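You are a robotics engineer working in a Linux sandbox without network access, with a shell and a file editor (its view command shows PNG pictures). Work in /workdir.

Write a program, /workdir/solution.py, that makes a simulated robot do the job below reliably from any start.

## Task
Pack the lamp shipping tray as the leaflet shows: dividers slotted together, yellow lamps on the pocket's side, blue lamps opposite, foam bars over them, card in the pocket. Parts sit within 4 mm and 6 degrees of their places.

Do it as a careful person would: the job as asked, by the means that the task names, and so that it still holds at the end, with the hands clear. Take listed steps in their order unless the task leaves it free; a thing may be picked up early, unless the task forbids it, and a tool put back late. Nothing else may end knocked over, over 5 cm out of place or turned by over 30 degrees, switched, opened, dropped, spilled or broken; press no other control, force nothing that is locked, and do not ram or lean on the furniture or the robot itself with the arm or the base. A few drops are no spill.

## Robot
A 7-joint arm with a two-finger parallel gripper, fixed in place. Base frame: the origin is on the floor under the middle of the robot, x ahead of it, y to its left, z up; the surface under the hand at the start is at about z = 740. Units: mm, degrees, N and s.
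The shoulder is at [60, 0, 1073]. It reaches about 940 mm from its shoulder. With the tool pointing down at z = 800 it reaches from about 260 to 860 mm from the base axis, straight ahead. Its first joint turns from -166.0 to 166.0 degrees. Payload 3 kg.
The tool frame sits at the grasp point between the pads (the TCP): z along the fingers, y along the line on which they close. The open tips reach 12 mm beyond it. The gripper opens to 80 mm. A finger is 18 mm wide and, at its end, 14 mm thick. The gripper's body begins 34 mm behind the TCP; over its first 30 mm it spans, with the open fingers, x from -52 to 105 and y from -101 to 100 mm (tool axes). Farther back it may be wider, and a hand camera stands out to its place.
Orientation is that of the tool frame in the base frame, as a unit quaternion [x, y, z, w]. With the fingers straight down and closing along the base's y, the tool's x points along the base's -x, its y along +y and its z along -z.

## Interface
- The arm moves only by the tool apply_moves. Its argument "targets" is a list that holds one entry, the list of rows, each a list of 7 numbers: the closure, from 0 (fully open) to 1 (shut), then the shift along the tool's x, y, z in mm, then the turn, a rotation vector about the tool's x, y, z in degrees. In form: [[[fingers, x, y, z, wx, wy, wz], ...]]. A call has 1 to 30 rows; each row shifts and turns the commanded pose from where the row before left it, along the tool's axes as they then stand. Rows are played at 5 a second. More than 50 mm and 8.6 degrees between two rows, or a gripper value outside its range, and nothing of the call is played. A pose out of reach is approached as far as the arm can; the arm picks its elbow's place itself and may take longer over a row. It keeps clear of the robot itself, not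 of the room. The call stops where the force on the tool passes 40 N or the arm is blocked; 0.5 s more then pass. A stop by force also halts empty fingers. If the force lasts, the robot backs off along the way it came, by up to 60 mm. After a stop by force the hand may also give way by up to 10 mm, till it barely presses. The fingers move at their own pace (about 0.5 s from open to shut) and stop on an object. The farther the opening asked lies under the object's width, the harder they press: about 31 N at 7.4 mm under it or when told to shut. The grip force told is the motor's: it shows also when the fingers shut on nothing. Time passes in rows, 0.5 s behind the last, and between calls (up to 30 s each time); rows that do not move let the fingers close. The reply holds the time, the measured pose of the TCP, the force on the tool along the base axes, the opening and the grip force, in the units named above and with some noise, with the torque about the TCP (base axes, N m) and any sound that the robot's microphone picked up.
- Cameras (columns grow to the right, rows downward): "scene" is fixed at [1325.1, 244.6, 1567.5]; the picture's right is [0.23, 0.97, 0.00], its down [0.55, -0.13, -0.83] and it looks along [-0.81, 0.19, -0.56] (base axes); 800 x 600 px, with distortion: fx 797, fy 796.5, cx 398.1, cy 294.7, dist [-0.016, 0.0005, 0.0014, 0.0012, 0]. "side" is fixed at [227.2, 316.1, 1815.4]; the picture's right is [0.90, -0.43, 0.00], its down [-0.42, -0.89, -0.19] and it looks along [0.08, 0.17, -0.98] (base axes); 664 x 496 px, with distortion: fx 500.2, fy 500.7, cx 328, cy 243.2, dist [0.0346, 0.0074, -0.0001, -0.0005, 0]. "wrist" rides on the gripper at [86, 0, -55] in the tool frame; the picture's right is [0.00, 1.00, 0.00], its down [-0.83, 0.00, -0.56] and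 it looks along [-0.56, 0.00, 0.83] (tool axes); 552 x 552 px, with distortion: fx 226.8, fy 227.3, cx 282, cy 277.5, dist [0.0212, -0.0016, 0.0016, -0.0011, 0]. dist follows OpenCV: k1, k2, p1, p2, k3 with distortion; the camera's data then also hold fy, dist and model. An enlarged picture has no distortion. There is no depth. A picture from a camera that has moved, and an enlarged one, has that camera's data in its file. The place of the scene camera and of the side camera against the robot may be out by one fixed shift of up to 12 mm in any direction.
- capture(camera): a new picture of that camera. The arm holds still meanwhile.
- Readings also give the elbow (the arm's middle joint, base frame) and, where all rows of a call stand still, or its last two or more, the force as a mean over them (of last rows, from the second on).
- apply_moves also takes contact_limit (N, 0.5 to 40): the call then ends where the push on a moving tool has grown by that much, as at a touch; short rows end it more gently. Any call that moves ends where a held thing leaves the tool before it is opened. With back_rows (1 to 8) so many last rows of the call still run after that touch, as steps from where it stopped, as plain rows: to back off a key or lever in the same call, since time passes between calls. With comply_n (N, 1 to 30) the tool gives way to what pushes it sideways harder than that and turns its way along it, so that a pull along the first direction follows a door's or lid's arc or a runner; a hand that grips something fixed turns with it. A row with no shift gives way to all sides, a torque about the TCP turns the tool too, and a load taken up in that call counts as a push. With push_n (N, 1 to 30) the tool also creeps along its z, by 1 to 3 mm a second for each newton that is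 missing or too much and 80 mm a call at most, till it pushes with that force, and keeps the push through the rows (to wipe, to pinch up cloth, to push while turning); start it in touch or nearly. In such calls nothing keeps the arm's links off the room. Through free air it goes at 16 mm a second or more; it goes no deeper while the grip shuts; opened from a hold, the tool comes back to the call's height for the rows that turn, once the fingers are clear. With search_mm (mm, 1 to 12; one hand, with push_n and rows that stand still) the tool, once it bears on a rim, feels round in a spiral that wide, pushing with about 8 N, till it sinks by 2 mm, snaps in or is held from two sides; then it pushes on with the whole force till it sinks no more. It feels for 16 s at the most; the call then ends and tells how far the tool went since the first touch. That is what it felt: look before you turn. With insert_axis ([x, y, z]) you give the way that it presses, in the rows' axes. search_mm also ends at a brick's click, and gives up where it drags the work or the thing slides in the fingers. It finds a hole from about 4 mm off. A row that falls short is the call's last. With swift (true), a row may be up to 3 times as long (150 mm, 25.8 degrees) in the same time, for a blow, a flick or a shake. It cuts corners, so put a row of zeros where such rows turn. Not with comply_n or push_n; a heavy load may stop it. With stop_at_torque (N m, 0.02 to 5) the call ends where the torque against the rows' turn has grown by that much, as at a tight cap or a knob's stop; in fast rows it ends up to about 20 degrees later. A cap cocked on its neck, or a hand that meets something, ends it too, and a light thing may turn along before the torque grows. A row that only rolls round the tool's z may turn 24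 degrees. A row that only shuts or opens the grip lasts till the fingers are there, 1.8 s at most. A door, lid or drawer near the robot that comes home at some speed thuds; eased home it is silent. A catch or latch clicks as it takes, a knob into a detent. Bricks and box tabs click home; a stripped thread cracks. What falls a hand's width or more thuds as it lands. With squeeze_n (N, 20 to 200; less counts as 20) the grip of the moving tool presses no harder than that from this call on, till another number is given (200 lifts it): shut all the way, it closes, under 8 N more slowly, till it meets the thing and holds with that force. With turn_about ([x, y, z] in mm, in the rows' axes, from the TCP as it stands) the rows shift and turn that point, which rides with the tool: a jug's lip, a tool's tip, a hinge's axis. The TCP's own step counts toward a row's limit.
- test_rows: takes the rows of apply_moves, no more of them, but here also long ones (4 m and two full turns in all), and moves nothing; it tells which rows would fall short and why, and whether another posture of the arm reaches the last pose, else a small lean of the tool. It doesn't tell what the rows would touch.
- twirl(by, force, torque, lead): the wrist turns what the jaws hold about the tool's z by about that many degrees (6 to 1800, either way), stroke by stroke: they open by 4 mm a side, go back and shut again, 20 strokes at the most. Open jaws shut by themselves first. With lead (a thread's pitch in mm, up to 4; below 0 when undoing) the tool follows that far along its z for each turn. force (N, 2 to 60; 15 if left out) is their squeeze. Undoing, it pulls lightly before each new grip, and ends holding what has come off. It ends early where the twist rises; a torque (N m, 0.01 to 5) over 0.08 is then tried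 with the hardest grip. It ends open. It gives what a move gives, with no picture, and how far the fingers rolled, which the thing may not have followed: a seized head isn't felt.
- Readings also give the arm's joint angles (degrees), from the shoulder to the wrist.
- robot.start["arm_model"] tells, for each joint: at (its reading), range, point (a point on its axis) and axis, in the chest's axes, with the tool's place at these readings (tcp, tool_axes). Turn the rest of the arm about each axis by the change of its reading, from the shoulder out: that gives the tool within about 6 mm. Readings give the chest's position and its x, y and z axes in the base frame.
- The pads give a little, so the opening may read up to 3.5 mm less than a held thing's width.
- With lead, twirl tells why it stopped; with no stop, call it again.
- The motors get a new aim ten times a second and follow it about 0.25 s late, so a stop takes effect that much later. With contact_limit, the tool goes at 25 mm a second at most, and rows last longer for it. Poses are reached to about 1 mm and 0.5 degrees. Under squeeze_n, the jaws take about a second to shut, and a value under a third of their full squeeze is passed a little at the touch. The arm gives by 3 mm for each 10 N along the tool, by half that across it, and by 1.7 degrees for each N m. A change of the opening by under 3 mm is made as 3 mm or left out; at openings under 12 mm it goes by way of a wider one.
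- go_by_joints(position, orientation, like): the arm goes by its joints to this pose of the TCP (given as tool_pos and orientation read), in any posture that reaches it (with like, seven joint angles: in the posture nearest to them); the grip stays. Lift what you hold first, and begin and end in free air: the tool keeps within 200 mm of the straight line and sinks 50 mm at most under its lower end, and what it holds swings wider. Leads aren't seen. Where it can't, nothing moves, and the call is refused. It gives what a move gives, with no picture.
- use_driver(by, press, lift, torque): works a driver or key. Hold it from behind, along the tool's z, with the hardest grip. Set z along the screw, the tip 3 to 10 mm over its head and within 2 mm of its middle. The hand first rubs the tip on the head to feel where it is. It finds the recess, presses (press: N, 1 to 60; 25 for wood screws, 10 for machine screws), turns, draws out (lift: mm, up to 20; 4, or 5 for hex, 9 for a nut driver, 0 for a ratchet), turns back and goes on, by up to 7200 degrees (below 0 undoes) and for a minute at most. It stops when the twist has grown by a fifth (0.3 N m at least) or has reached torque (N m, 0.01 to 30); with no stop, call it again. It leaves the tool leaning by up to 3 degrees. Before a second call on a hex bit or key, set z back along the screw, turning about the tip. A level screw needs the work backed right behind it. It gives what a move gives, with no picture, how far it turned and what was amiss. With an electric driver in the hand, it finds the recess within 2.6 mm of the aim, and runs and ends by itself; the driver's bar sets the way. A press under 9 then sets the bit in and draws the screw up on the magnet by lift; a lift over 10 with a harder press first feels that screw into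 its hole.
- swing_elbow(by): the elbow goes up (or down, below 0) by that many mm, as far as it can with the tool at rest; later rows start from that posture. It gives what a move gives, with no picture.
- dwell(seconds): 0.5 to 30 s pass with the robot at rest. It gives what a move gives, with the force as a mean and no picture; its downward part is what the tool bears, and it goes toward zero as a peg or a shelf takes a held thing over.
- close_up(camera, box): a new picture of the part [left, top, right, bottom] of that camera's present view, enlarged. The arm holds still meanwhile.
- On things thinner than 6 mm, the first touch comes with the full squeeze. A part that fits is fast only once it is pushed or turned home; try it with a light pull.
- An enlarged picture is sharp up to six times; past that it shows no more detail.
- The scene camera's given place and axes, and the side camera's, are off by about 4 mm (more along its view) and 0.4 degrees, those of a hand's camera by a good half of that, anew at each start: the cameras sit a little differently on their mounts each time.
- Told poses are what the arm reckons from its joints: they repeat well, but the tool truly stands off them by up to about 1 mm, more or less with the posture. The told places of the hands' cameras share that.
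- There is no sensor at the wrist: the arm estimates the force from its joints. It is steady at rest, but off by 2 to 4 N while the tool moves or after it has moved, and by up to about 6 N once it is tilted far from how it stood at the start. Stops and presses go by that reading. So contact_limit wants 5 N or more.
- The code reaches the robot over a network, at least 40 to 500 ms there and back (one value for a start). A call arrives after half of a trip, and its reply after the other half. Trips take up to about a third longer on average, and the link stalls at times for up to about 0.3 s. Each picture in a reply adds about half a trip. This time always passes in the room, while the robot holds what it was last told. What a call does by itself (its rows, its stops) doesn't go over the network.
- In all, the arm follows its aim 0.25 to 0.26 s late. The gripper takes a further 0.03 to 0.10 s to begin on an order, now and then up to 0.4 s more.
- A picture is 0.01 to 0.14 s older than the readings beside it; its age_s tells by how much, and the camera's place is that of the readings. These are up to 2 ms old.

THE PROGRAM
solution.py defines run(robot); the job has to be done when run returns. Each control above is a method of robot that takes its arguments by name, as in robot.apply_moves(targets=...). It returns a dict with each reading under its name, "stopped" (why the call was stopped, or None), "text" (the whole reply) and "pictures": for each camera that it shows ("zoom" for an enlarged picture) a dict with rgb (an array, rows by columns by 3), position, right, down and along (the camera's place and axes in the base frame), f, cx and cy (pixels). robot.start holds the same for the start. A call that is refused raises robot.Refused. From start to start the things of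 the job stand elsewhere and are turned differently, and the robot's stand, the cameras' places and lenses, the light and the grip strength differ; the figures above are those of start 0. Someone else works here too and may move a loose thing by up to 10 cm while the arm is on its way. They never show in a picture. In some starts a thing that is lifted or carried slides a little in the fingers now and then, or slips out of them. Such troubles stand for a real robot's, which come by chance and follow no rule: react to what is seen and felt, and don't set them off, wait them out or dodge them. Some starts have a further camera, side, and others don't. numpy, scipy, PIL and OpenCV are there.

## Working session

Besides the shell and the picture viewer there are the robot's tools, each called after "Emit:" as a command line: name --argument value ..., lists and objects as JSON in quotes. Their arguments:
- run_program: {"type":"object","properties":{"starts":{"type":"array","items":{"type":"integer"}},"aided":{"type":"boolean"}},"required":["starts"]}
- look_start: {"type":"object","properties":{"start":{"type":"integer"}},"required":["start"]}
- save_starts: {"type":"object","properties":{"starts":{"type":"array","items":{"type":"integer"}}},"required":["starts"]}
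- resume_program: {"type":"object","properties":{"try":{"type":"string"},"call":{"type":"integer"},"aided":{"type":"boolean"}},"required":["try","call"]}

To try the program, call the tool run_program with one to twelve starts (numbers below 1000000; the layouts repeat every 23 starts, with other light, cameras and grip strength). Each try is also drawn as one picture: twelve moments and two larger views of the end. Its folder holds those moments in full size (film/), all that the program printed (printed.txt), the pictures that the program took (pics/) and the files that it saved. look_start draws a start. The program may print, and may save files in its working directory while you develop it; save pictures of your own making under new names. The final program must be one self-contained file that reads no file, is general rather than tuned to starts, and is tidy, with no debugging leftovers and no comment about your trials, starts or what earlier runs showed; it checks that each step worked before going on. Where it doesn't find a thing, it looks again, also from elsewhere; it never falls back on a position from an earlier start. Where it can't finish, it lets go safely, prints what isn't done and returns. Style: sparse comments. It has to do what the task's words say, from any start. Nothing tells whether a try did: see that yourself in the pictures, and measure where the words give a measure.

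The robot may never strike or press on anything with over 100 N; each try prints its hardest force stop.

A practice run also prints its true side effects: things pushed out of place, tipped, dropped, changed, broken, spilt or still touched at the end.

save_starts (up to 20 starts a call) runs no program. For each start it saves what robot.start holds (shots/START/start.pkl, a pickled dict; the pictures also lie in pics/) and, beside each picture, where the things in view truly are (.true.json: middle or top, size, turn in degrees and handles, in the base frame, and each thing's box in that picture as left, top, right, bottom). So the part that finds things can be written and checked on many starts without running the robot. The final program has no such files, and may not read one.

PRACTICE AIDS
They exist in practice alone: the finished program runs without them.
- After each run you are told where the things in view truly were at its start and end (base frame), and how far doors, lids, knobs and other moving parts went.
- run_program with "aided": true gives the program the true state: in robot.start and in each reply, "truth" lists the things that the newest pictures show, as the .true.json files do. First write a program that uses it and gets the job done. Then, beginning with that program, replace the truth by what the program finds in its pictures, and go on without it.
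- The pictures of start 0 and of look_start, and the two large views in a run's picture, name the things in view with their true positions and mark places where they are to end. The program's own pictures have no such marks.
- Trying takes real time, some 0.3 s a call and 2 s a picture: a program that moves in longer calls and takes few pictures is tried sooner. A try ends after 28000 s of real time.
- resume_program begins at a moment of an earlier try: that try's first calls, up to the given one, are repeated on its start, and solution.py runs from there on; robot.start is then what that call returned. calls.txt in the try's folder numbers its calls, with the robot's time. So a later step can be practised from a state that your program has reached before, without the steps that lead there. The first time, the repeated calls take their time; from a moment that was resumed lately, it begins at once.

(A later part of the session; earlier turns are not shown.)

```bash
cd /workdir; cat src/d_cam.py src/e_fit.py
```

```text
# ---------------------------------------------------------------- pictures

# Hue, its tolerance, and the least and most strength of colour, all against the bench's grey.
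HUES = {'wood': (-51, 14, .2, 1.), 'yellow': (-79, 13, .4, 9), 'pink': (12, 30, .16, 9),
        'blue': (138, 24, .3, 9), 'green': (-141, 30, .2, 9)}
COLOURS = (*HUES, 'white', 'grey', 'dark')


def ramp(x, zero, one):
    return np.clip((x - zero) / (one - zero), 0, 1)


def blur(image, sigma):
    return cv2.GaussianBlur(image, (0, 0), sigma)


class Camera:
    """What is learnt of a camera: the correction to its told pose and the bench's colour in it."""

    def __init__(self):
        self.mount, self.grey = np.zeros(6), np.full(3, 100.)

    def learn_grey(self, views, points):
        pixels = np.vstack([view.rgb[v[seen], u[seen]] for view in views
                            for v, u, seen in [view.locate(view.project(points))]])
        if len(pixels) > 50:
            pixels = pixels[np.argsort(pixels[:, 1])]
            self.grey = np.median(pixels[len(pixels) // 2:int(.85 * len(pixels))], axis=0) + 1.


class View:
    def __init__(self, picture, camera, tool=None, width=80.):
        self.rgb, self.camera = picture['rgb'], camera
        u, _, vt = np.linalg.svd(np.transpose([picture[k] for k in ('right', 'down', 'along')]))
        self.told = pose(picture['position'], u @ vt)
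        self.f = np.array([picture['f'], picture.get('fy', picture['f'])])
        self.centre = np.array([picture['cx'], picture['cy']])
        self.dist = [float(k) for k in picture.get('dist', ())]
        self.size = np.array(self.rgb.shape[1::-1])
        self.open = np.ones(self.rgb.shape[:2], np.uint8)
        self.edge_maps = {}
        if tool is not None:
            for box in hand_boxes(width)[5:] + [[-1.], [1.]]:
                self.open[self.outline(put(tool, lattice(*box.T)))] = 0
            body = lattice([23], span(-100, 100, 20), (-60, -33))
            self.open[self.outline(put(tool, body))] = 0

    @property
    def T(self):
        return self.told @ shift(*self.camera.mount[:3]) @ turn(self.camera.mount[3:])

    @property
    def eye(self):
        return self.T[:3, 3]

    def pixels(self, q):
        """Pixels of points given in the camera's frame."""
        depth = np.maximum(q[..., 2], 1e-3)
        x, y = np.clip(q[..., 0] / depth, -2.5, 2.5), np.clip(q[..., 1] / depth, -2.5, 2.5)
        if self.dist:
            k1, k2, p1, p2, _ = self.dist
            r = x * x + y * y
            g = 1 + r * (k1 + r * k2)
            x, y = (x * g + 2 * p1 * x * y + p2 * (r + 2 * x * x),
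                    y * g + 2 * p2 * x * y + p1 * (r + 2 * y * y))
        return np.stack([x, y], axis=-1) * self.f.astype(q.dtype) + self.centre.astype(q.dtype)

    def project(self, points):
        return self.pixels(put(inv(self.T), points))

    def locate(self, uv):
        """Rows and columns of the pixels, and which of them show the room."""
        u, v = np.moveaxis(np.clip(uv + .5, 0, self.size - 1).astype(np.int32), -1, 0)
        inside = (u > 2) & (v > 2) & (u < self.size[0] - 3) & (v < self.size[1] - 3)
        return v, u, inside & (self.open[v, u] > 0)

    def outline(self, points):
        mask = np.zeros_like(self.open)
        cv2.fillConvexPoly(mask, cv2.convexHull(np.round(self.project(points)).astype(np.int32)), 1)
        return mask > 0

    def logs(self, floor):
        return np.log((self.rgb / self.camera.grey + floor).astype(np.float32) / (1 + floor))

    def colours(self):
        red, light, blue = np.moveaxis(blur(self.logs(.07), .9), -1, 0)
        hue, strength = np.degrees(np.arctan2(blue - light, red - light)), np.hypot(red - light, blue - light)
        maps = [ramp(abs(wrap(hue - h)), 1.3 * spread, .7 * spread) * ramp(strength, .7 * least, 1.2 * least)
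                * ramp(strength, 1.2 * most, .9 * most) for h, spread, least, most in HUES.values()]
        plain = ramp(strength, .24, .14)
        maps += [plain * ramp(light, 0, .3), plain * ramp(light, -1.9, -1.3),
                 ramp(strength, .45, .3) * ramp(light, -.35, -.65)]
        return np.stack(maps, axis=-1)

    def edges(self, sigma):
        """Twice the direction of the edges near each pixel, as a vector of length 1 on a clear one."""
        sigma = 1.3 ** np.round(np.log(max(sigma, .9)) / np.log(1.3))
        if sigma not in self.edge_maps:
            self.edge_maps[sigma] = blur(self.thin_edges, sigma) * np.float32(2.5 * sigma)
        return self.edge_maps[sigma]

    def thin_edges(self):
        smooth = blur(self.logs(.14), float(np.clip(self.f[0] / 400, .7, 1.6)))
        mean = smooth.mean(axis=2, keepdims=True)
        smooth = np.concatenate([mean, .9 * (smooth - mean)], axis=2)
        gx, gy = (cv2.Sobel(smooth, -1, *order, scale=1 / 8) for order in ((1, 0), (0, 1)))
        double = np.stack([(gx * gx - gy * gy).sum(axis=2), 2 * (gx * gy).sum(axis=2)], axis=-1)
        strength = np.sqrt(np.linalg.norm(double, axis=2))
        across = np.arctan2(double[..., 1], double[..., 0]) / 2
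        v, u = np.indices(strength.shape, np.float32)
        sides = [cv2.remap(strength, u + s * np.cos(across), v + s * np.sin(across), cv2.INTER_LINEAR)
                 for s in (-1, 1)]
        bend = np.maximum(2 * strength - sides[0] - sides[1], 1e-6)
        crest = np.maximum(0, 1 - abs(sides[1] - sides[0]) / (2 * bend))
        floor = max(.004, 1.5 * np.median(strength))
        weight = crest * ramp(strength, floor, 3.5 * floor) * cv2.erode(self.open, np.ones((3, 3)))
        return (unit(double) * weight[..., None]).astype(np.float32)

    def segments(self):
        """The rays to both ends of each long straight edge."""
        logs = self.logs(.14)
        layers = (logs.mean(axis=2), logs[..., 0] - logs[..., 2], logs[..., 0] - logs[..., 1])
        found = [cv2.createLineSegmentDetector(quant=1.5).detect(np.clip(140 + 110 * layer, 0, 255).astype(np.uint8))[0]
                 for layer in layers]
        uv = np.concatenate([np.reshape([] if ends is None else ends, (-1, 2, 2)) for ends in found])
        uv = uv[(np.linalg.norm(uv[:, 1] - uv[:, 0], axis=1) > 16) & self.locate(uv.mean(axis=1))[2]]
        rays = np.concatenate([(uv - self.centre) / self.f, np.ones((len(uv), 2, 1))], axis=2)
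        for _ in range(3):
            rays[..., :2] += (uv - self.pixels(rays)) / self.f
        return unit(rays) @ self.T[:3, :3].T

    def discount(self, colour, points):
        """Takes a thing that is known already out of the map of its colour."""
        near = cv2.dilate(self.outline(points).astype(np.uint8), np.ones((3, 3))) > 0
        self.colours[near, COLOURS.index(colour)] = 0

    def keep_changes(self, earlier):
        """Drops the edges that an earlier picture from the same place shows as well."""
        change = abs(blur(self.logs(.14) - earlier.logs(.14), 1.2)).max(axis=2)
        changed = cv2.dilate((change - blur(change, 12) / 2 > .045).astype(np.uint8), np.ones((5, 5)))
        self.thin_edges *= changed[..., None]
        self.edge_maps = {}
        self.segment_mask = changed


class HandCamera(Camera):
    def __init__(self, arm):
        super().__init__()
        self.arm = arm
        self.full = View(arm.robot.start['pictures']['wrist'], self)
        self.on_tool = inv(arm.T) @ self.full.told

    def tool_pose(self, eye, azimuth, lean):
        """The tool's pose that puts the camera at eye."""
        T = fingers_down(azimuth, lean)
        return moved(T, eye - (T @ self.on_tool)[:3, 3])

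    def take(self, points=None):
        """A picture, enlarged to the points if any are given."""
        side = size = self.full.size[0]
        if points is not None:
            uv = np.clip(self.full.pixels(put(inv(self.arm.T @ self.on_tool), points)), 0, side)
            size = int(np.clip(np.ptp(uv, axis=0).max() + 16, side / 3, side))
        if size > .85 * side:
            picture = self.arm.robot.capture(camera='wrist')['pictures']['wrist']
        else:
            left, top = np.clip((uv.min(axis=0) + uv.max(axis=0) - size) / 2, 0, side - size).astype(int)
            box = [int(left), int(top), int(left) + size, int(top) + size]
            picture = self.arm.robot.close_up(camera='wrist', box=box)['pictures']['zoom']
        return View(picture, self, self.arm.T, self.arm.width)


# ---------------------------------------------------------------- what things look like

def line(a, b, normals=(Z, Z), step=8., weight=1.):
    """Samples of an edge: point, direction, the normals of its two faces, and weight."""
    a, b = np.array(a, float), np.array(b, float)
    n = max(1, round(np.linalg.norm(b - a) / step))
    return [np.r_[a + (b - a) * (k + .5) / n, unit(b - a), *normals, weight] for k in range(n)]


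def loop(points, normal=Z, **options):
    return [row for a, b in zip(points, np.roll(points, -1, axis=0))
            for row in line(a, b, (normal, normal), **options)]


def rectangle(x, y, z, half_x, half_y):
    return np.array([(x + i * half_x, y + j * half_y, z) for i, j in ((-1, -1), (1, -1), (1, 1), (-1, 1))])


def prism(outline, axis, depth, step=8., across=1.):
    """The edges of a flat shape, given anticlockwise about the axis, and of its thickness."""
    outline = np.array(outline, float)
    ends = np.roll(outline, -1, axis=0)
    outward = unit(np.cross(ends - outline, axis))
    rows, half = [], axis * depth / 2
    for k, (a, b) in enumerate(zip(outline, ends)):
        for side in (-1, 1):
            rows += line(a + side * half, b + side * half, (outward[k], side * axis), step)
        rows += line(a - half, a + half, (outward[k - 1], outward[k]), step, across)
    return rows


def patch(points, normal, colour, weight):
    """Surface points that should show a colour, or with a weight below 0 should not."""
    points = np.reshape(points, (-1, 3))
    normals = np.broadcast_to(normal, points.shape)
    return [np.r_[p, n, COLOURS.index(colour), weight / len(points)] for p, n in zip(points, normals)]


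def rim_points(x, y, z, half_x, half_y, step=20.):
    return np.array(loop(rectangle(x, y, z, half_x, half_y), step=step))[:, :3]


class Shape:
    def __init__(self, colour, lines, patches, sketch=()):
        self.colour, self.lines, self.patches = colour, np.array(lines), np.array(patches)
        self.sketch = np.array(sketch)

    def lines_seen(self, eye):
        rays = unit(eye - self.lines[:, :3])
        facing = np.maximum(*(np.sum(rays * self.lines[:, k:k + 3], axis=1) for k in (6, 9)))
        return self.lines[facing > .03]


class LampShape(Shape):
    PROFILE = np.array([(-55, 12), (-32, 12), (-29.5, 13.6), (-15, 15.9), (46, 16),
                        (50.5, 15.2), (53.5, 13.7), (56, 10.8), (57, 7)])
    BAND = (-29.5, 18)

    def __init__(self, colour):
        def surface(*heights):
            return np.vstack([ring(np.interp(z, *self.PROFILE.T), z, 8) for z in heights])

        band, cap, screw = surface(-24, -15, -6, 3, 12), surface(24, 34, 45), surface(-50, -41)
        rings = [row for z in self.BAND for a, b in itertools.pairwise(
                     np.resize(ring(np.interp(z, *self.PROFILE.T), z, 20), (21, 3)))
                 for row in line(a, b, [unit((a + b) * [1, 1, 0])] * 2)]
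        patches = [row for points, name, weight in ((band, colour, 1), (cap, colour, -.6), (screw, colour, -.25))
                   for row in patch(points, unit(points * [1, 1, 0]), name, weight)]
        super().__init__(colour, rings, patches + patch(surface(54), unit(surface(54) - 42 * Z), 'white', .2))

    def lines_seen(self, eye):
        """The rings of the coloured band, and the outline as it is seen from the eye."""
        z = np.r_[span(-54, 42, 6), 46, 49, 51.5, 53.5, 55, 56, 56.7]
        r, slope = np.interp(z, *self.PROFILE.T), np.gradient(np.interp(z, *self.PROFILE.T), z)
        cos = (r + slope * (eye[2] - z)) / max(np.hypot(*eye[:2]), 1e-3)
        rows = []
        for side in (-1, 1):
            a = np.arctan2(eye[1], eye[0]) + side * np.arccos(np.clip(cos, -1, 1))
            points = np.stack([r * np.cos(a), r * np.sin(a), z], axis=1)
            points = points[:np.count_nonzero(abs(cos) < 1) + 1] if abs(cos[0]) < 1 else points[:0]
            rows += [row for p, q in itertools.pairwise(points) for row in line(p, q, step=6)]
        return np.vstack([super().lines_seen(eye), *rows])


def plate_shape(kind, colour):
    length, thick, height = SIZE[kind]
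    x, z = length / 2, height / 2
    slots = {'long divider': GROOVES, 'short divider': (0,), 'card': ()}[kind]
    notch = [(5.2, 0), (2.75, -5), (2.75, -26), (-2.75, -26), (-2.75, -5), (-5.2, 0)]
    notches = [(s + dx, z + dz) for s in slots[::-1] for dx, dz in notch]
    cut = 0 if kind == 'card' else 3
    outline = [(x, z - cut), (x - cut, z), *notches, (cut - x, z), (-x, z - cut),
               (-x, cut - z), (cut - x, -z), (x - cut, -z), (x, cut - z)]
    outline = np.array(list(dict.fromkeys(outline))) * (-1 if kind == 'short divider' else 1)
    face = lattice(span(10 - x, x - 10, 27) if kind == 'card' else np.arange(-x + 8, x, 18), [0], span(8 - z, z - 8, 17))
    face = face[[all(abs(p[0] - s) > 6 for s in slots) for p in face]]
    around = rim_points(0, 0, 0, x + 6, z + 6)[:, [0, 2, 1]]
    patches = [row for side in (-1, 1) for row in patch(face + side * thick / 2 * Y, side * Y, colour, 1)
               + patch(around, side * Y, colour, -.2 if colour == 'grey' else -.7)]
    patches += patch(lattice(np.arange(-x + 8, x, 18), [0], [z]), Z, colour, .15)
    return Shape(colour, prism(np.insert(outline, 1, 0, axis=1), -Y, thick, across=3), patches,
                 loop(rectangle(0, 0, 0, x, z)[:, [0, 2, 1]], step=12))


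def bar_shape():
    lines = prism(rectangle(0, 0, 0, 106, 23.5), Z, 18)
    patches = []
    for side in (-1, 1):
        for x in CELLS:
            lines += loop(rectangle(x, 0, 9 * side, 20, 20), side * Z, step=10, weight=.6)
        solid = np.vstack([rim_points(0, 0, 9 * side, 103, 21), lattice(GROOVES, (-10, 0, 10), [9 * side])])
        patches += (patch(solid, side * Z, 'pink', 1) + patch(lattice(CELLS, [0], [0]), side * Z, 'pink', -.3)
                    + patch(rim_points(0, 0, 0, 116, 34), side * Z, 'pink', -.6)
                    + patch(lattice(span(-100, 100, 25), [23.5 * side], [0]), side * Y, 'pink', .3))
    return Shape('pink', lines, patches)


def tray_shape():
    (ox, oy), (ix, iy) = TRAY_OUTER, TRAY_INNER
    lines = []
    for side in (-1, 1):
        lines += line((-ox, side * oy, RIM), (ox, side * oy, RIM), (Z, side * Y), 6)
        lines += line((side * ox, -oy, RIM), (side * ox, oy, RIM), (Z, side * X), 6)
        for x in CELLS:
            lines += line((x - 19, side * iy, RIM), (x + 19, side * iy, RIM), (Z, -side * Y), 6)
        for y in (-35, 35):
            lines += line((side * ix, y - 26, RIM), (side * ix, y + 26, RIM), (Z, -side * X), 6)
    walls = [row for side in (-1, 1)
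             for row in patch(lattice(span(-105, 105, 35), [side * oy], (30, 55)), side * Y, 'wood', .3)
             + patch(lattice([side * ox], span(-60, 60, 30), (30, 55)), side * X, 'wood', .2)]
    return Shape('wood', lines,
                 walls + patch(rim_points(0, 0, RIM, ox - 5, oy - 5, 30), Z, 'wood', 1)
                 + patch(lattice((-54, 0, 54), (-12, 0, 12), [45]), Z, 'dark', .7)
                 + patch(lattice((-54, 0, 54), (-12, 0, 12), [45]), Z, 'wood', -.5)
                 + patch(rim_points(0, 0, 0, ox + 25, oy + 30, 40), Z, 'wood', -.4),
                 loop(rectangle(0, 0, RIM, ox - 5, oy - 5), step=25))


def pocket_shape():
    return Shape('grey', line((-91, -83, 62.5), (-19, -83, 62.5), step=3)
                 + line((-91, -85, 62), (-19, -85, 62), step=3),
                 patch(lattice(span(-85, -25, 10), [-82.5], (35, 45, 55)), -Y, 'grey', 1))


def slab_shape(half_x, half_y, z, colour, holes=()):
    lines = loop(rectangle(0, 0, z, half_x, half_y))
    for x, y in holes:
        lines += loop(rectangle(x, y, z - 3, 14, 14), step=12)
    return Shape(colour, lines, patch(rim_points(0, 0, z, half_x - 8, half_y - 8), Z, colour, 1)
                 + patch(rim_points(0, 0, 0, half_x + 14, half_y + 14), Z, colour, -.8),
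                 loop(rectangle(0, 0, z, half_x, half_y), step=20))


LEAFLET_LEAN = turn(X, 60)
RACK_HOLES = lattice((-33, 33), (-93, -31, 31, 93))
STAND_SLOTS = (-66, -33, 0, 33, 66)


def leaflet_shape():
    def leaning(points):
        return put(LEAFLET_LEAN, points)

    normal = LEAFLET_LEAN[:3, 2]
    outline = loop(leaning(rectangle(0, 148.5, 0, 210, 148.5)), normal, step=20)
    return Shape('white', outline,
                 patch(leaning(rim_points(0, 148.5, 0, 202, 140, 30)), normal, 'white', 1)
                 + patch(leaning(rim_points(0, 148.5, 0, 224, 162, 30)), normal, 'white', -1), outline)


SHAPES = {'long divider': plate_shape('long divider', 'wood'), 'card': plate_shape('card', 'green'),
          'short divider': plate_shape('short divider', 'grey'), 'foam bar': bar_shape(),
          'blue lamp': LampShape('blue'), 'yellow lamp': LampShape('yellow'),
          'tray': tray_shape(), 'pocket': pocket_shape(), 'leaflet': leaflet_shape(),
          'stand': slab_shape(*STAND_HALF, 6, 'wood'), 'rack': slab_shape(*RACK_HALF, 34, 'dark', RACK_HOLES)}


# ---------------------------------------------------------------- fitting shapes to pictures

RANDOM = np.random.default_rng(0)


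def in_camera(view, poses, vectors, points=True):
    C = (inv(view.T) @ poses).astype(np.float32)
    turned = vectors.astype(np.float32) @ C[:, :3, :3].transpose(0, 2, 1)
    return turned + C[:, None, :3, 3] if points else turned


def colour_score(shape, views, poses):
    """About 1 where the shape's colours are seen as they should be."""
    P = shape.patches
    colour, weight = P[:, 6].astype(int), P[:, 7].astype(np.float32)
    total, most = 0, .25
    for view in views:
        q, normals = in_camera(view, poses, P[:, :3]), in_camera(view, poses, P[:, 3:6], False)
        v, u, seen = view.locate(view.pixels(q))
        counts = seen * ramp(-np.einsum('ijk,ijk->ij', normals, unit(q)), .02, .3)
        total = total + (view.colours[v, u, colour] * counts) @ weight
        most = most + counts @ np.maximum(weight, 0)
    return total / most


def edge_score(lines, views, poses, slack):
    """The share of the lines, one set for each view, that have an edge within slack mm."""
    total, most = 0, 3.
    for L, view in zip(lines, views):
        if not len(L):
            continue
        q = in_camera(view, poses, L[:, :3])
        uv = view.pixels(q)
        along = view.pixels(q + in_camera(view, poses, L[:, 3:6], False)) - uv
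        scale = view.f[0] / np.maximum(q[..., 2], 30)
        length = np.maximum(np.linalg.norm(along, axis=-1), 1e-6)
        dx, dy = along[..., 0] / length, along[..., 1] / length
        found = cv2.remap(view.edges(slack * np.median(scale)), uv, None, cv2.INTER_LINEAR)
        support = np.maximum(found[..., 0] * (dy * dy - dx * dx) - 2 * found[..., 1] * dx * dy, 0)
        counts = view.locate(uv)[2] * np.minimum(1, 1.5 * length / scale) * L[:, 12]
        total, most = total + (1.3 * np.tanh(support) * counts).sum(axis=1), most + counts.sum(axis=1)
    return total / most


def moves(steps):
    """Poses from rows of shift and rotation vector."""
    T = np.tile(np.eye(4), (len(steps), 1, 1))
    T[:, :3, :3], T[:, :3, 3] = Rotation.from_rotvec(steps[:, 3:], degrees=True).as_matrix(), steps[:, :3]
    return T


def climb(score, start, spread, rounds):
    """Maximises a score of rows of numbers by drawing ever closer round the best ones."""
    free = np.flatnonzero(spread)
    best, mean, cover = start, start[free], np.diag(np.square(spread[free]))
    for _ in range(rounds):
        rows = np.tile(best, (40 + 25 * len(free), 1))
        rows[1:, free] = RANDOM.multivariate_normal(mean, cover, len(rows) - 1)
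        elite = rows[np.argsort(-score(rows))[:6 + 2 * len(free)]]
        best, mean = elite[0], elite[:len(elite) // 2, free].mean(axis=0)
        cover = .8 * np.atleast_2d(np.cov(elite[:, free].T)) + .12 * cover
    return best


class Fit:
    def __init__(self, T, colour, edges):
        self.T, self.colour, self.edges = T, colour, edges
        self.score = edges + .5 * colour


def judge(kind, views, T, slack=.4):
    shape = SHAPES[kind]
    lines = [shape.lines_seen(put(inv(T), view.eye)) for view in views]
    return Fit(T, float(colour_score(shape, views, T[None])[0]),
               float(np.ravel(edge_score(lines, views, T[None], slack))[0]))


def fit(kind, views, T, spread, frame=None, slacks=(2.5, 1., .3), doubt=.002):
    """Fits a shape near T. Spread: how far it may shift along and turn about the frame's axes."""
    shape, spread = SHAPES[kind], np.array(spread, float)
    frame = shift(*T[:3, 3]) if frame is None else frame
    row, rest = np.zeros(6), inv(frame) @ T
    for k, slack in enumerate(slacks):
        now = frame @ moves(row[None])[0] @ rest
        lines = [shape.lines_seen(put(inv(now), view.eye)) for view in views]

        def score(rows):
            poses = frame @ moves(rows) @ rest
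            value = edge_score(lines, views, poses, slack) - doubt * np.sum((rows / (spread + 1e-9)) ** 2, axis=1)
            return value + .6 * colour_score(shape, views, poses) if k < len(slacks) - 1 else value

        row = climb(score, row, spread * (1 if k == 0 else min(1, 1.2 * slacks[k - 1] / spread[:3].max())),
                    3 + np.count_nonzero(spread))
    return judge(kind, views, frame @ moves(row[None])[0] @ rest)


def rim_hits(view, T, reach):
    """The tray's rim points that the view shows, their pixels, and the way across the edge per mm."""
    L = SHAPES['tray'].lines
    offsets = np.linspace(-reach, reach, 41)
    uv = view.project(put(T, L[:, None, :3] + offsets[:, None] * L[:, None, 9:12]))
    warmth = blur((view.rgb / view.camera.grey @ [1, 0, -1]).astype(np.float32), 1.)
    fall = -np.gradient(cv2.remap(warmth, uv.astype(np.float32), None, cv2.INTER_CUBIC), axis=1)
    weights = np.maximum(fall - .6 * fall.max(axis=1, keepdims=True), 1e-9)
    hits = np.einsum('ij,ijk->ik', weights, uv) / weights.sum(axis=1)[:, None]
    across = unit(view.project(put(T, L[:, :3] + L[:, 3:6])) - uv[:, 20]) @ [[0, 1], [-1, 0]]
    across /= view.f[0] / np.linalg.norm(put(T, L[:, :3]) - view.eye, axis=1)[:, None]
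    good = view.locate(uv)[2].all(axis=1) & (np.maximum(fall, 0).sum(axis=1) > .08)
    return L[good, :3], hits[good], across[good]


def calibrate(views, T):
    """Fits the tray's frame together with the hand camera's mount; also gives the misfit in mm."""
    camera = views[0].camera
    row = np.r_[np.zeros(4), camera.mount]

    def tray(row):
        return T @ shift(*row[:3]) @ turn(Z, row[3])

    def misfit(row):
        camera.mount = row[4:]
        return np.concatenate([np.sum((view.project(put(tray(row), points)) - hits) * across, axis=1)
                               for view, (points, hits, across) in zip(views, found)])

    for reach in (8, 5, 3.5, 3):
        found = [rim_hits(view, tray(row), reach) for view in views]
        row = least_squares(lambda row: np.r_[misfit(row), row[4:] * np.repeat([.5, 4], 3)],
                            row, loss='cauchy', f_scale=.15 * reach).x
    return tray(row), float(np.median(abs(misfit(row))))
```

```bash
cd /workdir; cat src/f_find.py src/g_job.py
```

```text
# ---------------------------------------------------------------- finding things

def grid_poses(frame, points, turns):
    """Every one of the turns at every one of the points, both given in the frame."""
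    poses = np.tile(turns, (len(points), 1, 1))
    poses[:, :3, 3] += np.repeat(points, len(turns), axis=0)
    return frame @ poses


def yaws(step, full=180):
    return np.array([turn(Z, a) for a in np.arange(0, full, step)])


def coloured(views, colour, frame, points, share=.55):
    """The points that have the colour in most of the views that show them."""
    seen, hits = 0, 0
    for view in views:
        v, u, inside = view.locate(view.project(put(frame, points)))
        seen, hits = seen + inside, hits + inside * view.colours[v, u, COLOURS.index(colour)]
    return points[(hits > share * seen) & (seen >= min(2, len(views)))]


def best_guesses(kind, views, poses, count, apart=12., slack=2.5):
    """The poses that look most like the thing, no two of them much alike."""
    shape = SHAPES[kind]

    def score(part):
        outline = edge_score([shape.sketch] * len(views), views, part, slack)
        return outline + (.15 if shape.colour == 'grey' else .6) * colour_score(shape, views, part)

    if not len(poses):
        return []
    poses = poses[np.argsort(-np.concatenate([score(poses[k:k + 4000]) for k in range(0, len(poses), 4000)]))]
    axes = [2] if kind in LAMPS else [0, 2]
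    kept = []
    while len(poses) and len(kept) < count:
        kept.append(poses[0])
        alike = (abs(np.einsum('nij,ij->nj', poses[:, :3, axes], poses[0][:3, axes])) > .95).all(axis=1)
        poses = poses[~alike | (np.linalg.norm(poses[:, :3, 3] - poses[0][:3, 3], axis=1) > apart)]
    return kept


def on_bench(s, degrees):
    return (s, s, 0, 0, 0, degrees)


def find_fixture(kind, views, frame, points, turns, step, count=4):
    fits = [fit(kind, views, T, on_bench(step, 3), slacks=(6, 3, 1.5))
            for T in best_guesses(kind, views, grid_poses(frame, points, turns), count, 3 * step, .6 * step)]
    return max(fits, key=lambda f: f.score, default=None)


def find_tray(view, top):
    """The tray in one far picture, with its -y side towards the robot."""
    points = lattice(np.arange(-600, 1000, 10), np.arange(-950, 950, 10), [top])
    points = points[abs(np.linalg.norm(points[:, :2] - SHOULDER[:2], axis=1) - 600) < 280]
    view.camera.learn_grey([view], points)
    wood = coloured([view], 'wood', np.eye(4), points + RIM * Z)
    points = points[cKDTree(wood[:, :2]).query(points[:, :2])[0] < 80] if len(wood) else points[:0]
    found = find_fixture('tray', [view], np.eye(4), points, yaws(9), 10, 8)
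    if found and found.T[:3, 1] @ (found.T[:3, 3] - SHOULDER) < 0:
        found.T = found.T @ turn(Z, 180)
    return found


BENCH_AREA = ((-470, 470), (-300, 290))
ANY_WAY = (3, 3, 3, 4, 4, 4)


def area_points(step, heights=(0,)):
    return lattice(*[np.arange(*limits, step) for limits in BENCH_AREA], heights)


def frames_along(x, rolls):
    """Turns whose x lies along the direction, rolled about it by each angle from z up."""
    y = unit(np.cross(Z, x) + 1e-6 * Y)
    return np.array([pose(R=np.transpose([x, y, np.cross(x, y)])) @ turn(X, a) for a in rolls])


def resting_guesses(kind, views, bench):
    """Poses in which the part stands or lies level where its colour is seen."""
    colour, (length, thick, height) = SHAPES[kind].colour, SIZE[kind]

    def spread(z, step, turns, at=0, share=.45):
        return grid_poses(bench.T, coloured(views, colour, bench.T, area_points(step, [z + at]), share) - at * Z, turns)

    if kind in LAMPS:
        holes = grid_poses(bench.rack, np.insert(RACK_HOLES, 2, 8 + height / 2, axis=1), np.eye(4)[None])
        return np.concatenate([holes, spread(height / 2, 5, np.eye(4)[None], -18, .2)])
    if kind == 'foam bar':
        return spread(height / 2, 6, yaws(4), 6)
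    slots = grid_poses(bench.stand, lattice(STAND_SLOTS, span(-15, 15, 5), [6 + height / 2]), turn(Z, 90)[None])
    if colour == 'grey':
        return slots
    return np.concatenate([slots, spread(height / 2, 5, yaws(3)), spread(thick + 1, 6, yaws(3, 360) @ turn(X, 90))])


def tumbled_lamps(kind, views, frame):
    seeds = coloured(views, SHAPES[kind].colour, frame, area_points(7, np.arange(10, 130, 9)))
    axes = [turn(Z, a) @ turn(Y, tilt) @ shift(z=8) for tilt in (20, 45, 68, 90, 112, 135, 165)
            for a in np.arange(0, 360, 22 / np.sin(np.radians(tilt)))]
    return grid_poses(frame, seeds, np.array(axes))


def straight_edges(views, frame):
    """Straight edges above the bench that several views agree on, as pairs of end points."""
    found = []
    for a, b in itertools.permutations(views, 2):
        A, B = a.segments, b.segments
        normals, along = unit(np.cross(B[:, 0], B[:, 1])), B[:, 1] - B[:, 0]
        slope = np.einsum('iek,jk->ije', A, normals)
        ends = a.eye + A[:, None] * ((normals @ (b.eye - a.eye))[:, None] / (slope + 1e-9))[..., None]
        place = np.einsum('ijek,jk->ije', unit(ends - b.eye) - B[:, :1], along / np.sum(along ** 2, axis=1)[:, None])
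        shared = np.minimum(place.max(axis=2), 1) - np.maximum(place.min(axis=2), 0)
        found.append(ends[(shared > .6 * np.ptp(place, axis=2)) & (abs(slope).min(axis=2) > .06)])
    ends = np.concatenate(found)
    q, length = put(inv(frame), ends), np.linalg.norm(ends[:, 1] - ends[:, 0], axis=1)
    low, high = np.transpose([*BENCH_AREA, (-4, 150)])
    ends = ends[((q > low) & (q < high)).all(axis=(1, 2)) & (length > 32) & (length < 235)]
    poses = np.tile(np.eye(4), (len(ends), 1, 1))
    poses[:, :3, 3], poses[:, :3, 0] = ends[:, 0], (ends[:, 1] - ends[:, 0]) / 50
    ruler = np.array(line((0, 0, 0), (50, 0, 0), step=5))
    support = edge_score([ruler] * len(views), views, poses, 1.)
    kept = np.zeros((0, 2, 3))
    for pair in ends[np.argsort(-support)[:3000]]:
        if len(kept) < 300 and all(abs(kept - p).max(axis=(1, 2)).min(initial=99) > 6 for p in (pair, pair[::-1])):
            kept = np.concatenate([kept, [pair]])
    return kept


def tumbled_boards(kind, edges):
    """Poses in which one of the part's long edges lies on one of these."""
    length, thick, height = SIZE[kind]
    poses = [np.zeros((0, 4, 4))]
    for a, b in edges:
        for long, wide, rest in ((length, height, np.eye(4)), (height, length, turn(Y, 90)))[:1 + (kind == 'card')]:
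            spare = long - np.linalg.norm(b - a)
            if -8 < spare < .7 * long:
                middles = (a + b) / 2 + span(-spare / 2, spare / 2, 8)[:, None] * unit(b - a)
                offset = shift(0, thick / 2 if kind == 'foam bar' else 0, -wide / 2) @ rest
                poses.append(grid_poses(np.eye(4), middles, frames_along(unit(b - a), range(0, 360, 10)) @ offset))
    return np.concatenate(poses)


def levelled(kind, T, bench):
    """The pose near T in which the part rests level on whatever is under it, or None."""
    if kind in LAMPS:
        T = shift(*T[:3, 3]) @ turn(Z, heading(T[:3, 2])) @ turn(Y, angle(T[:3, 2], Z))
    k = np.argmax(abs(T[2, :3]))
    up = T[:3, k] * np.sign(T[2, k])
    holders = [(bench.tray, np.add(TRAY_OUTER, 6), PLACES[kind][0][2] - SIZE[kind][2] / 2),
               (bench.rack, RACK_HALF, 8 if k == 2 and kind in LAMPS else 34), (bench.stand, STAND_HALF, 6)]
    floor = next((z for F, half, z in holders if all(abs(put(inv(F), T[:3, 3])[:2]) < half)), 0)
    sink = T[2, 3] - SIZE[kind][k] / 2 - bench.top - floor
    if angle(up, Z) > 6 or abs(sink) > (9 if kind in LAMPS else 6.5):
        return None
    return raised(swung(T, up, Z), -sink)


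def nearest_views(views, T, count=4):
    def away(view):
        shown = view.locate(view.project(put(T, corners((60, 40, 60)))))[2].mean()
        return np.linalg.norm(view.eye - T[:3, 3]) / (shown + .01)
    return sorted(views, key=away)[:count]


def refine(kind, views, T, bench, doubt=3.):
    """Fits a part near T: as resting level, unless some other pose is clearly better."""
    def level_fit(T):
        T = levelled(kind, T, bench)
        return None if T is None else fit(kind, views, T, on_bench(doubt, 2 * (kind not in LAMPS or T[2, 2] < .5)))

    best = level_fit(T)
    if not best or best.edges < .42 or (kind in PLATES and best.T[2, 2] < .5):
        free = fit(kind, views, best.T if best else T, (doubt, doubt, doubt, 4, 4, 4))
        best = best or level_fit(free.T)
        free.score -= .1 if kind in LAMPS or abs(free.T[2, 1]) < .8 else .04
        if not best or free.score > best.score:
            best = free
    if kind not in LAMPS and best.T[2, 2] < .95:
        flipped = judge(kind, views, best.T @ turn(X, 180))
        if (flipped.T[2, 2] > 0 if kind == 'foam bar' else flipped.edges + .5 * flipped.colour > best.edges + .5 * best.colour):
            best.T = flipped.T
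    return best


def claimed(kind, T, bench, but=None):
    """Whether a known part, or something fixed, is in the way of this pose."""
    core = np.maximum(own_box(kind) * (.6, .6, .8) if kind in LAMPS else own_box(kind) * (.9, 1, .8), [[-999], [3]])
    core[0] = -core[1]
    others = [t for t in bench.things if t is not but]
    return (any(t.kind == kind and distance(t.T, T) < 14 for t in others)
            or sum(gap(p[None], T, core[None]) < 0 for t in others if t.kind == kind for p in t.points()[::7]) > 5)


def candidates(kind, views, bench, guesses, but=None):
    """The guesses that hold up in a fit, best first, each with the views that it was fitted in."""
    fits = []
    for T in guesses:
        near = nearest_views(views, T)
        f = refine(kind, near, T, bench)
        dbg('      ', kind, rel(bench.T, f.T).round(), 'e%.2f c%.2f' % (f.edges, f.colour))  #D
        if f.edges > .3 and f.colour > .2:
            fits.append((f, near))
    return sorted(fits, key=lambda pair: -pair[0].score)


def find_front(views, frame):
    """The y of the bench's front edge."""
    edge = np.array(line((-400, 0, 0), (400, 0, 0), step=10))
    ys = np.arange(-420, -180, .5)
    return ys[np.argmax(edge_score([edge] * len(views), views, np.array([frame @ shift(y=y) for y in ys]), .5))]


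def map_clutter(views, bench):
    """Points that unknown things may take up: those through which no view sees the bare bench."""
    heights = np.arange(0, 121, 8)
    points = area_points(6, heights)
    bare, other = 0, 0
    for view in views:
        light = blur(view.logs(.07)[..., 1], 1.)
        plain = ((view.colours[..., COLOURS.index('grey')] > .5) & (light > -.6) & (light < .3)
                 & (blur(np.linalg.norm(view.thin_edges, axis=2), 1.5) < .06))
        known = np.any([view.outline(solid) for solid in bench.solids()], axis=0)
        known = cv2.dilate(known.astype(np.uint8), np.ones((7, 7))) > 0
        v, u, seen = view.locate(view.project(put(bench.T, points)))
        bare, other = bare + (seen & (plain & ~known)[v, u]), other + (seen & ~(plain | known)[v, u])
    taken = ((bare == 0) & (other > 1) & (points[:, 1] > bench.front + 6))
    taken = np.cumprod(taken.reshape(len(np.arange(*BENCH_AREA[0], 6)), -1, len(heights)), axis=2) > 0
    taken[..., 1:] = binary_opening(taken[..., 1:], np.ones((3, 3, 1)))
    points = put(bench.T, points[taken.ravel()] * [1, 1, .6] + 4 * Z)
    return points[cKDTree(np.vstack(bench.solids())[:, :2]).query(points[:, :2])[0] > 9]


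# ---------------------------------------------------------------- the job

LOOKOUTS = ((-110, 60), (-330, 60), (-330, -170), (-110, -170), (110, -170), (330, -170), (230, 10))
LOOKOUT_HEIGHT = 380
TRAY_VIEWS = ((0, 25), (330, -20), (270, 0), (225, -20), (180, 25))
NUDGES = ((0, 0), (2.5, 0), (-2.5, 0), (0, 2), (0, -2), (4.5, 0), (-4.5, 0))


def surroundings(kind, T, margin):
    return put(T, corners(np.add(SIZE[kind], 2 * margin)))


def way_out(grasp):
    """The direction in which the open hand leaves a part: as steeply up as the fingers allow."""
    closing = grasp[:3, 1]
    return unit(Z - closing[2] * closing) if abs(closing[2]) < .8 else -grasp[:3, 2]


class Job:
    def __init__(self, robot):
        self.robot, self.arm = robot, Arm(robot)
        self.camera = HandCamera(self.arm)
        self.bench = None
        self.first_views = []
        self.held = None

    # ------------------------------------------------------------ getting about

    def travel(self, goal, load=None):
        poses = Room(self.bench).route(self.arm.T, goal, max(self.arm.width, 80 * (1 - self.arm.closure)), load)
        if poses is None:
            raise Trouble('no free way')
        stopped = self.arm.follow(poses)
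        if stopped:
            raise Trouble(stopped)
        self.arm.lift_elbow()

    def lookout(self, x, y):
        B = self.bench.T
        eye = put(B, (x, y, LOOKOUT_HEIGHT))
        for back in range(0, 400, 20):
            T = self.camera.tool_pose(eye - back * unit((eye - SHOULDER) * [1, 1, 0]), heading(B[:3, 0]) + 270, 10)
            if posture(T):
                break
        return T

    def overview(self):
        """Pictures of the whole bench from above."""
        self.arm.closure = 1.
        views = []
        for x, y in LOOKOUTS:
            T = self.lookout(x, y)
            if views:
                self.arm.move(T)
            else:
                self.travel(T)
            self.arm.settle(T)
            tag('wide')  #D
            views.append(self.camera.take())
        return views

    # ------------------------------------------------------------ looking

    def sight_tray(self):
        """The tray as a fixed camera sees it; the arm moves aside if it hides the tray."""
        top = self.arm.T[2, 3] - 313
        top = 740.
        pictures = self.robot.start['pictures']
        for swing in (-40, 80, -40, None):
            for name in ('scene', 'side'):
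                found = name in pictures and find_tray(View(pictures[name], Camera()), top)
                if found and found.edges > .5 and found.colour > .4:
                    return found.T
            if swing is not None:
                self.arm.move(shift(*SHOULDER) @ turn(Z, swing) @ shift(*-SHOULDER) @ self.arm.T)
                pictures = {name: self.robot.capture(camera=name)['pictures'][name] for name in pictures}
        raise Trouble('no tray in sight')

    def fixture(self, kind, views, step, turns):
        points = area_points(step)
        outside = points[:, 1] > 100 if kind == 'leaflet' else (abs(points[:, :2]) > (150, 110)).any(axis=1)
        found = find_fixture(kind, views, self.bench.T, points[outside], turns, step)
        dbg(kind, rel(self.bench.T, found.T).round(), 'e%.2f c%.2f' % (found.edges, found.colour))  #D
        if found.edges < .25:
            raise Trouble(f'no {kind} in sight')
        return found.T

    def measure_tray(self, wide):
        """Looks at the tray from all sides, which also tells how the hand camera sits."""
        B, views = self.bench.T, []
        for azimuth, lean in TRAY_VIEWS:
            azimuth += heading(B[:3, 0])
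            sight = (fingers_down(azimuth, lean) @ turn(Y, -20))[:3, 2]
            T = self.camera.tool_pose(put(B, (0, 0, RIM)) - 230 * sight, azimuth, lean)
            if np.isfinite(Room(self.bench).price(T, 0)):
                self.travel(T)
                tag('cal')  #D
                views.append(self.camera.take(put(B, corners((250, 175, 0)) + (0, 0, RIM))))
        T, misfit = calibrate(wide + views, B)
        dbg('calibrated', len(views), rel(true_T(), T), self.camera.mount, misfit)  #D
        if len(views) < 3 or misfit > 1:
            raise Trouble('the tray could not be measured')
        return T, max((T, T @ turn(Z, 180)), key=lambda F: judge('pocket', views, F, .7).score)

    def explore(self):
        self.bench = bench = Bench(self.sight_tray())
        views = self.overview()
        self.camera.learn_grey(views, put(bench.T, lattice(span(-400, 400, 10), span(-250, 130, 10), [0])))
        bench.T = bench.tray = fit('tray', views, bench.T, (10, 10, 3, 0, 0, 1.5), slacks=(8, 4, 1.5)).T
        leaflet = self.fixture('leaflet', views, 12, np.array([turn(Z, a) for a in range(-24, 25, 4)]))
        bench.fixtures = [put(leaflet @ LEAFLET_LEAN, box_points((-212, 0, -2), (212, 299, 2), 8))]
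        bench.T, bench.tray = self.measure_tray(views)
        bench.front = find_front(views, bench.T)
        bench.stand, bench.rack = (self.fixture(kind, views, 8, yaws(90)) for kind in ('stand', 'rack'))
        bench.fixtures += [put(bench.stand, box_points((-84.5, -70, 0), (84.5, 70, 6))),
                           put(bench.stand, box_points((-82, -26, 0), (82, 26, 30))),
                           put(bench.rack, box_points((-58, -118, 0), (58, 118, 34)))]
        self.first_views = views
        self.take_stock(views)

    def missing(self, kind):
        return len(PLACES[kind]) - sum(thing.kind == kind for thing in self.bench.things)

    def enlist(self, kind, views, guesses):
        for f, near in candidates(kind, views, self.bench, guesses):
            if self.missing(kind) and not claimed(kind, f.T, self.bench):
                self.bench.things.append(Thing(kind, f.T, near[:3]))

    def take_stock(self, views):
        """Finds every part that is not in its place yet."""
        bench = self.bench
        loose = [thing for kind in PLACES for thing in bench.loose(kind)]
        bench.things = [thing for thing in bench.things if thing not in loose]
        for view in views:
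            view.discount('wood', put(bench.tray, corners((240, 156, RIM)) + RIM / 2 * Z))
            view.discount('wood', put(bench.stand, corners((170, 141, 6)) + 3 * Z))
        for kind in PLACES:
            if self.missing(kind):
                count = 12 if kind in LAMPS else self.missing(kind) + 2
                self.enlist(kind, views, best_guesses(kind, views, resting_guesses(kind, views, bench), count, 25))
            if self.missing(kind) and kind in LAMPS:
                self.enlist(kind, views, best_guesses(kind, views, tumbled_lamps(kind, views, bench.T), 12, 25))
        bench.clutter = map_clutter(views, bench)
        report(self)  #D

    def look_again(self, thing, view):
        """Corrects a part's pose from a new view; tells whether it is still about where it was."""
        kind, bench = thing.kind, self.bench
        stays = refine(kind, [view] + thing.views[:2], thing.T, bench)
        here = judge(kind, [view], stays.T)
        dbg('   look', 'e%.2f c%.2f' % (here.edges, here.colour), 'shift', rel(thing.T, stays.T)[:3], err(kind, stays.T))  #D
        if kind == 'foam bar' or here.edges < .4:
            poses = resting_guesses(kind, [view], bench)
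            poses = poses[np.linalg.norm(poses[:, :3, 3] - thing.T[:3, 3], axis=1) < 120]
            for f, _ in candidates(kind, [view], bench, best_guesses(kind, [view], poses, 3, 25)):
                if f.edges > .4 and f.score > here.score + .04 and distance(f.T, stays.T) > 4 \
                        and not claimed(kind, f.T, bench, thing):
                    dbg('   MOVED by', rel(thing.T, f.T), err(kind, f.T))  #D
                    thing.T, thing.views = f.T, [view]
                    return False
        if here.edges < .3:
            raise Trouble(f'the {kind} is not where it was')
        close = distance(stays.T, thing.T) < 6
        thing.T = stays.T
        thing.views.insert(0, view)
        return close

    # ------------------------------------------------------------ handling

    def choose(self, kind):
        bench, near, best = self.bench, self.arm.T, Plan()
        for thing in bench.loose(kind):
            best = plan_packing(bench, thing, near, under=best.cost) or best
        if best.cost > 110:
            for thing in bench.loose(kind):
                plan = plan_regrasp(bench, thing, near)
                if plan.cost + 40 < best.cost:
                    best = plan
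        if not best:
            raise Trouble(f'no {kind} within reach')
        return best

    def approach(self, plan):
        """Brings the open hand close to the part; tells whether the part is still there."""
        arm, thing, hold = self.arm, plan.thing, plan.hold
        grasp = plan.source @ hold.G
        out = way_out(grasp)
        near = next(d for d in range(8, 200, 3) if gap(thing.points(), moved(grasp, d * out), hand_boxes(0)[5:7]) > 8)
        arm.closure = 1 - hold.approach / 80
        self.travel(moved(grasp, (near + 50) * out))
        for step in range(2):
            tag(('pre ', 'low ')[step] + thing.kind)  #D
            if not self.look_again(thing, self.camera.take(surroundings(thing.kind, thing.T, 12) if step else None)):
                if step:
                    arm.move(moved(arm.T, 50 * out))
                return False
            plan.source = nearest_twin(thing.kind, thing.T, plan.source)
            arm.settle(moved(plan.source @ hold.G, near * out))
        return True

    def holding(self, hold):
        least = hold.shut + 1 if hold.shut else max(.7, hold.width - 4)
        return least < self.arm.width < hold.width + 2.5

    def pick(self, plan):
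        """Takes the part off the bench; gives the tool's pose in the part's frame."""
        arm, thing, hold = self.arm, plan.thing, plan.hold
        grasp = plan.source @ hold.G
        out = way_out(grasp)
        touched = arm.feel(grasp, 8, 3)
        if distance(arm.T, grasp) > 3:
            arm.move(moved(arm.T, 60 * out))
            raise Trouble(f'something is in the way at the {thing.kind}')
        if touched:
            arm.move(moved(arm.T, out))
        off = put(inv(grasp), arm.T[:3, 3])
        arm.grip(hold.shut)
        dbg('   gripped', arm.width, arm.squeeze, 'off', off, 'touched' * touched, np.round(arm.joints))  #D
        if not self.holding(hold):
            arm.grip(hold.approach)
            arm.move(moved(arm.T, 60 * out))
            raise Trouble(f'the fingers missed the {thing.kind}')
        self.bench.things.remove(thing)
        self.held = plan
        arm.feel(raised(arm.T, 10), 15)
        return hold.G @ shift(off[0], 0, off[2])

    def check_hold(self, plan, G):
        """Measures how the part sits in the fingers now."""
        kind, tool = plan.thing.kind, self.arm.T
        if not self.holding(plan.hold):
            raise Trouble(f'the {kind} slipped out')
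        if kind == 'foam bar':
            return G
        T = tool @ inv(G)
        tag('hand ' + kind)  #D
        view = self.camera.take(surroundings(kind, T, 10))
        before, now = judge(kind, [view], T), fit(kind, [view], T, (2, 0, 4, 0, 2, 0), tool)
        dbg('   in hand e%.2f -> %.2f' % (before.edges, now.edges), rel(T, now.T), 'was', err(kind, T), 'now', err(kind, now.T))  #D
        if kind in LAMPS and now.edges > max(.4, before.edges + .04):
            return inv(now.T) @ tool
        return G

    def lower(self, plan, G):
        """Feels the held part down into its place or onto the bench."""
        arm, kind = self.arm, plan.thing.kind
        seat = raised(plan.target, -DROP.get(kind, 0)) if plan.final else plan.target
        room = Room(self.bench)
        end = next((d for d in range(-6, 19, 2) if room.clearance(raised(seat, d) @ G, plan.hold.release) > 1.5), 18)
        if not plan.final:
            arm.settle(raised(seat, 15) @ G)
            arm.feel(raised(seat, -LEDGE_DROP if plan.hold.width == 50 else end) @ G, 7, 2)
            return seat
        slack = {'foam bar': 36, 'card': 24}.get(kind, 12)
        for x, y in NUDGES:
            aim = seat @ shift(x, y)
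            if kind == 'card':
                aside = -3.4 * self.bench.tray[:3, 1]
                arm.settle(moved(raised(aim, ENTRY[kind]), aside) @ G)
                arm.feel(moved(raised(aim, 45), aside) @ G)
                arm.feel(raised(aim, 43) @ G)
            else:
                arm.settle(raised(aim, ENTRY[kind]) @ G)
            touched = arm.feel(raised(aim, end) @ G, 8, 3)
            height = (arm.T @ inv(G))[2, 3] - seat[2, 3]
            dbg('   down', (x, y), 'aim', end, 'touched' * touched, 'height %.1f' % height, arm.force, arm.width)  #D
            if not self.holding(plan.hold):
                raise Trouble(f'the {kind} slipped out')
            if height < max(slack, end + 2):
                return seat
            arm.move(raised(aim, ENTRY[kind]) @ G)
        raise Trouble(f'the {kind} does not go in')

    def let_go(self, plan):
        arm = self.arm
        arm.grip(plan.hold.release)
        self.held = None
        out = way_out(arm.T)
        arm.feel(moved(arm.T, 22 * out), 10)
        arm.move(moved(arm.T, 55 * out))

    def confirm(self, plan, T):
        """Looks whether the part lies as it should."""
        kind, bench = plan.thing.kind, self.bench
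        tag('post ' + kind)  #D
        view = self.camera.take(surroundings(kind, T, 25))
        found = refine(kind, [view], T, bench)
        dbg('   rests e%.2f c%.2f' % (found.edges, found.colour), rel(T, found.T), err(kind, found.T), 'true', err(kind, T))  #D
        if found.edges < .3:
            raise Trouble(f'the {kind} is not where it was put')
        bench.things.append(Thing(kind, found.T, [view]))

    def advance(self, kind):
        """Moves one part of this kind into the tray, or to where it can be taken better."""
        plan = self.choose(kind)
        dbg(kind, 'packs' if plan.final else 'STAGE', 'cost %.0f' % plan.cost, 'G', plan.hold.G[:3, 3], rotvec((plan.hold.G @ FINGERS_DOWN)[:3, :3]).round(), 'from', rel(self.bench.T, plan.source).round(), 'to', rel(self.bench.T, plan.target).round(), calls())  #D
        if not self.approach(plan):
            return
        G = self.pick(plan)
        self.travel(raised(plan.target, 85 if kind in LAMPS else 62) @ G, (kind, G))
        seat = self.lower(plan, self.check_hold(plan, G))
        self.let_go(plan)
        self.confirm(plan, seat)

    def recover(self):
        """Frees the hand and looks the whole bench over again."""
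        if self.held and self.holding(self.held.hold):
            raise Trouble('still holding')
        self.held = None
        self.arm.feel(raised(self.arm.T, 25), 12)
        self.take_stock(self.overview())

    def undone(self):
        return [kind for kind in PLACES if self.bench is None or self.bench.vacant(kind)]

    def run(self):
        self.explore()
        troubles = 0
        for _ in range(60):
            if not self.undone():
                break
            try:
                self.advance(self.undone()[0])
            except Trouble as trouble:
                print('Looking again:', trouble)
                dbg(calls())  #D
                troubles += 1
                if troubles > 4:
                    raise
                self.recover()
        self.arm.move(raised(self.arm.T, 100))


def run(robot):
    robot = spy(robot)  #D
    job = Job(robot)
    try:
        job.run()
    except Trouble as trouble:
        print('Stopped:', trouble)
    print('Not done: ' + ', '.join(job.undone()) if job.undone() else 'The tray is packed.')
    finish(job)  #D
```

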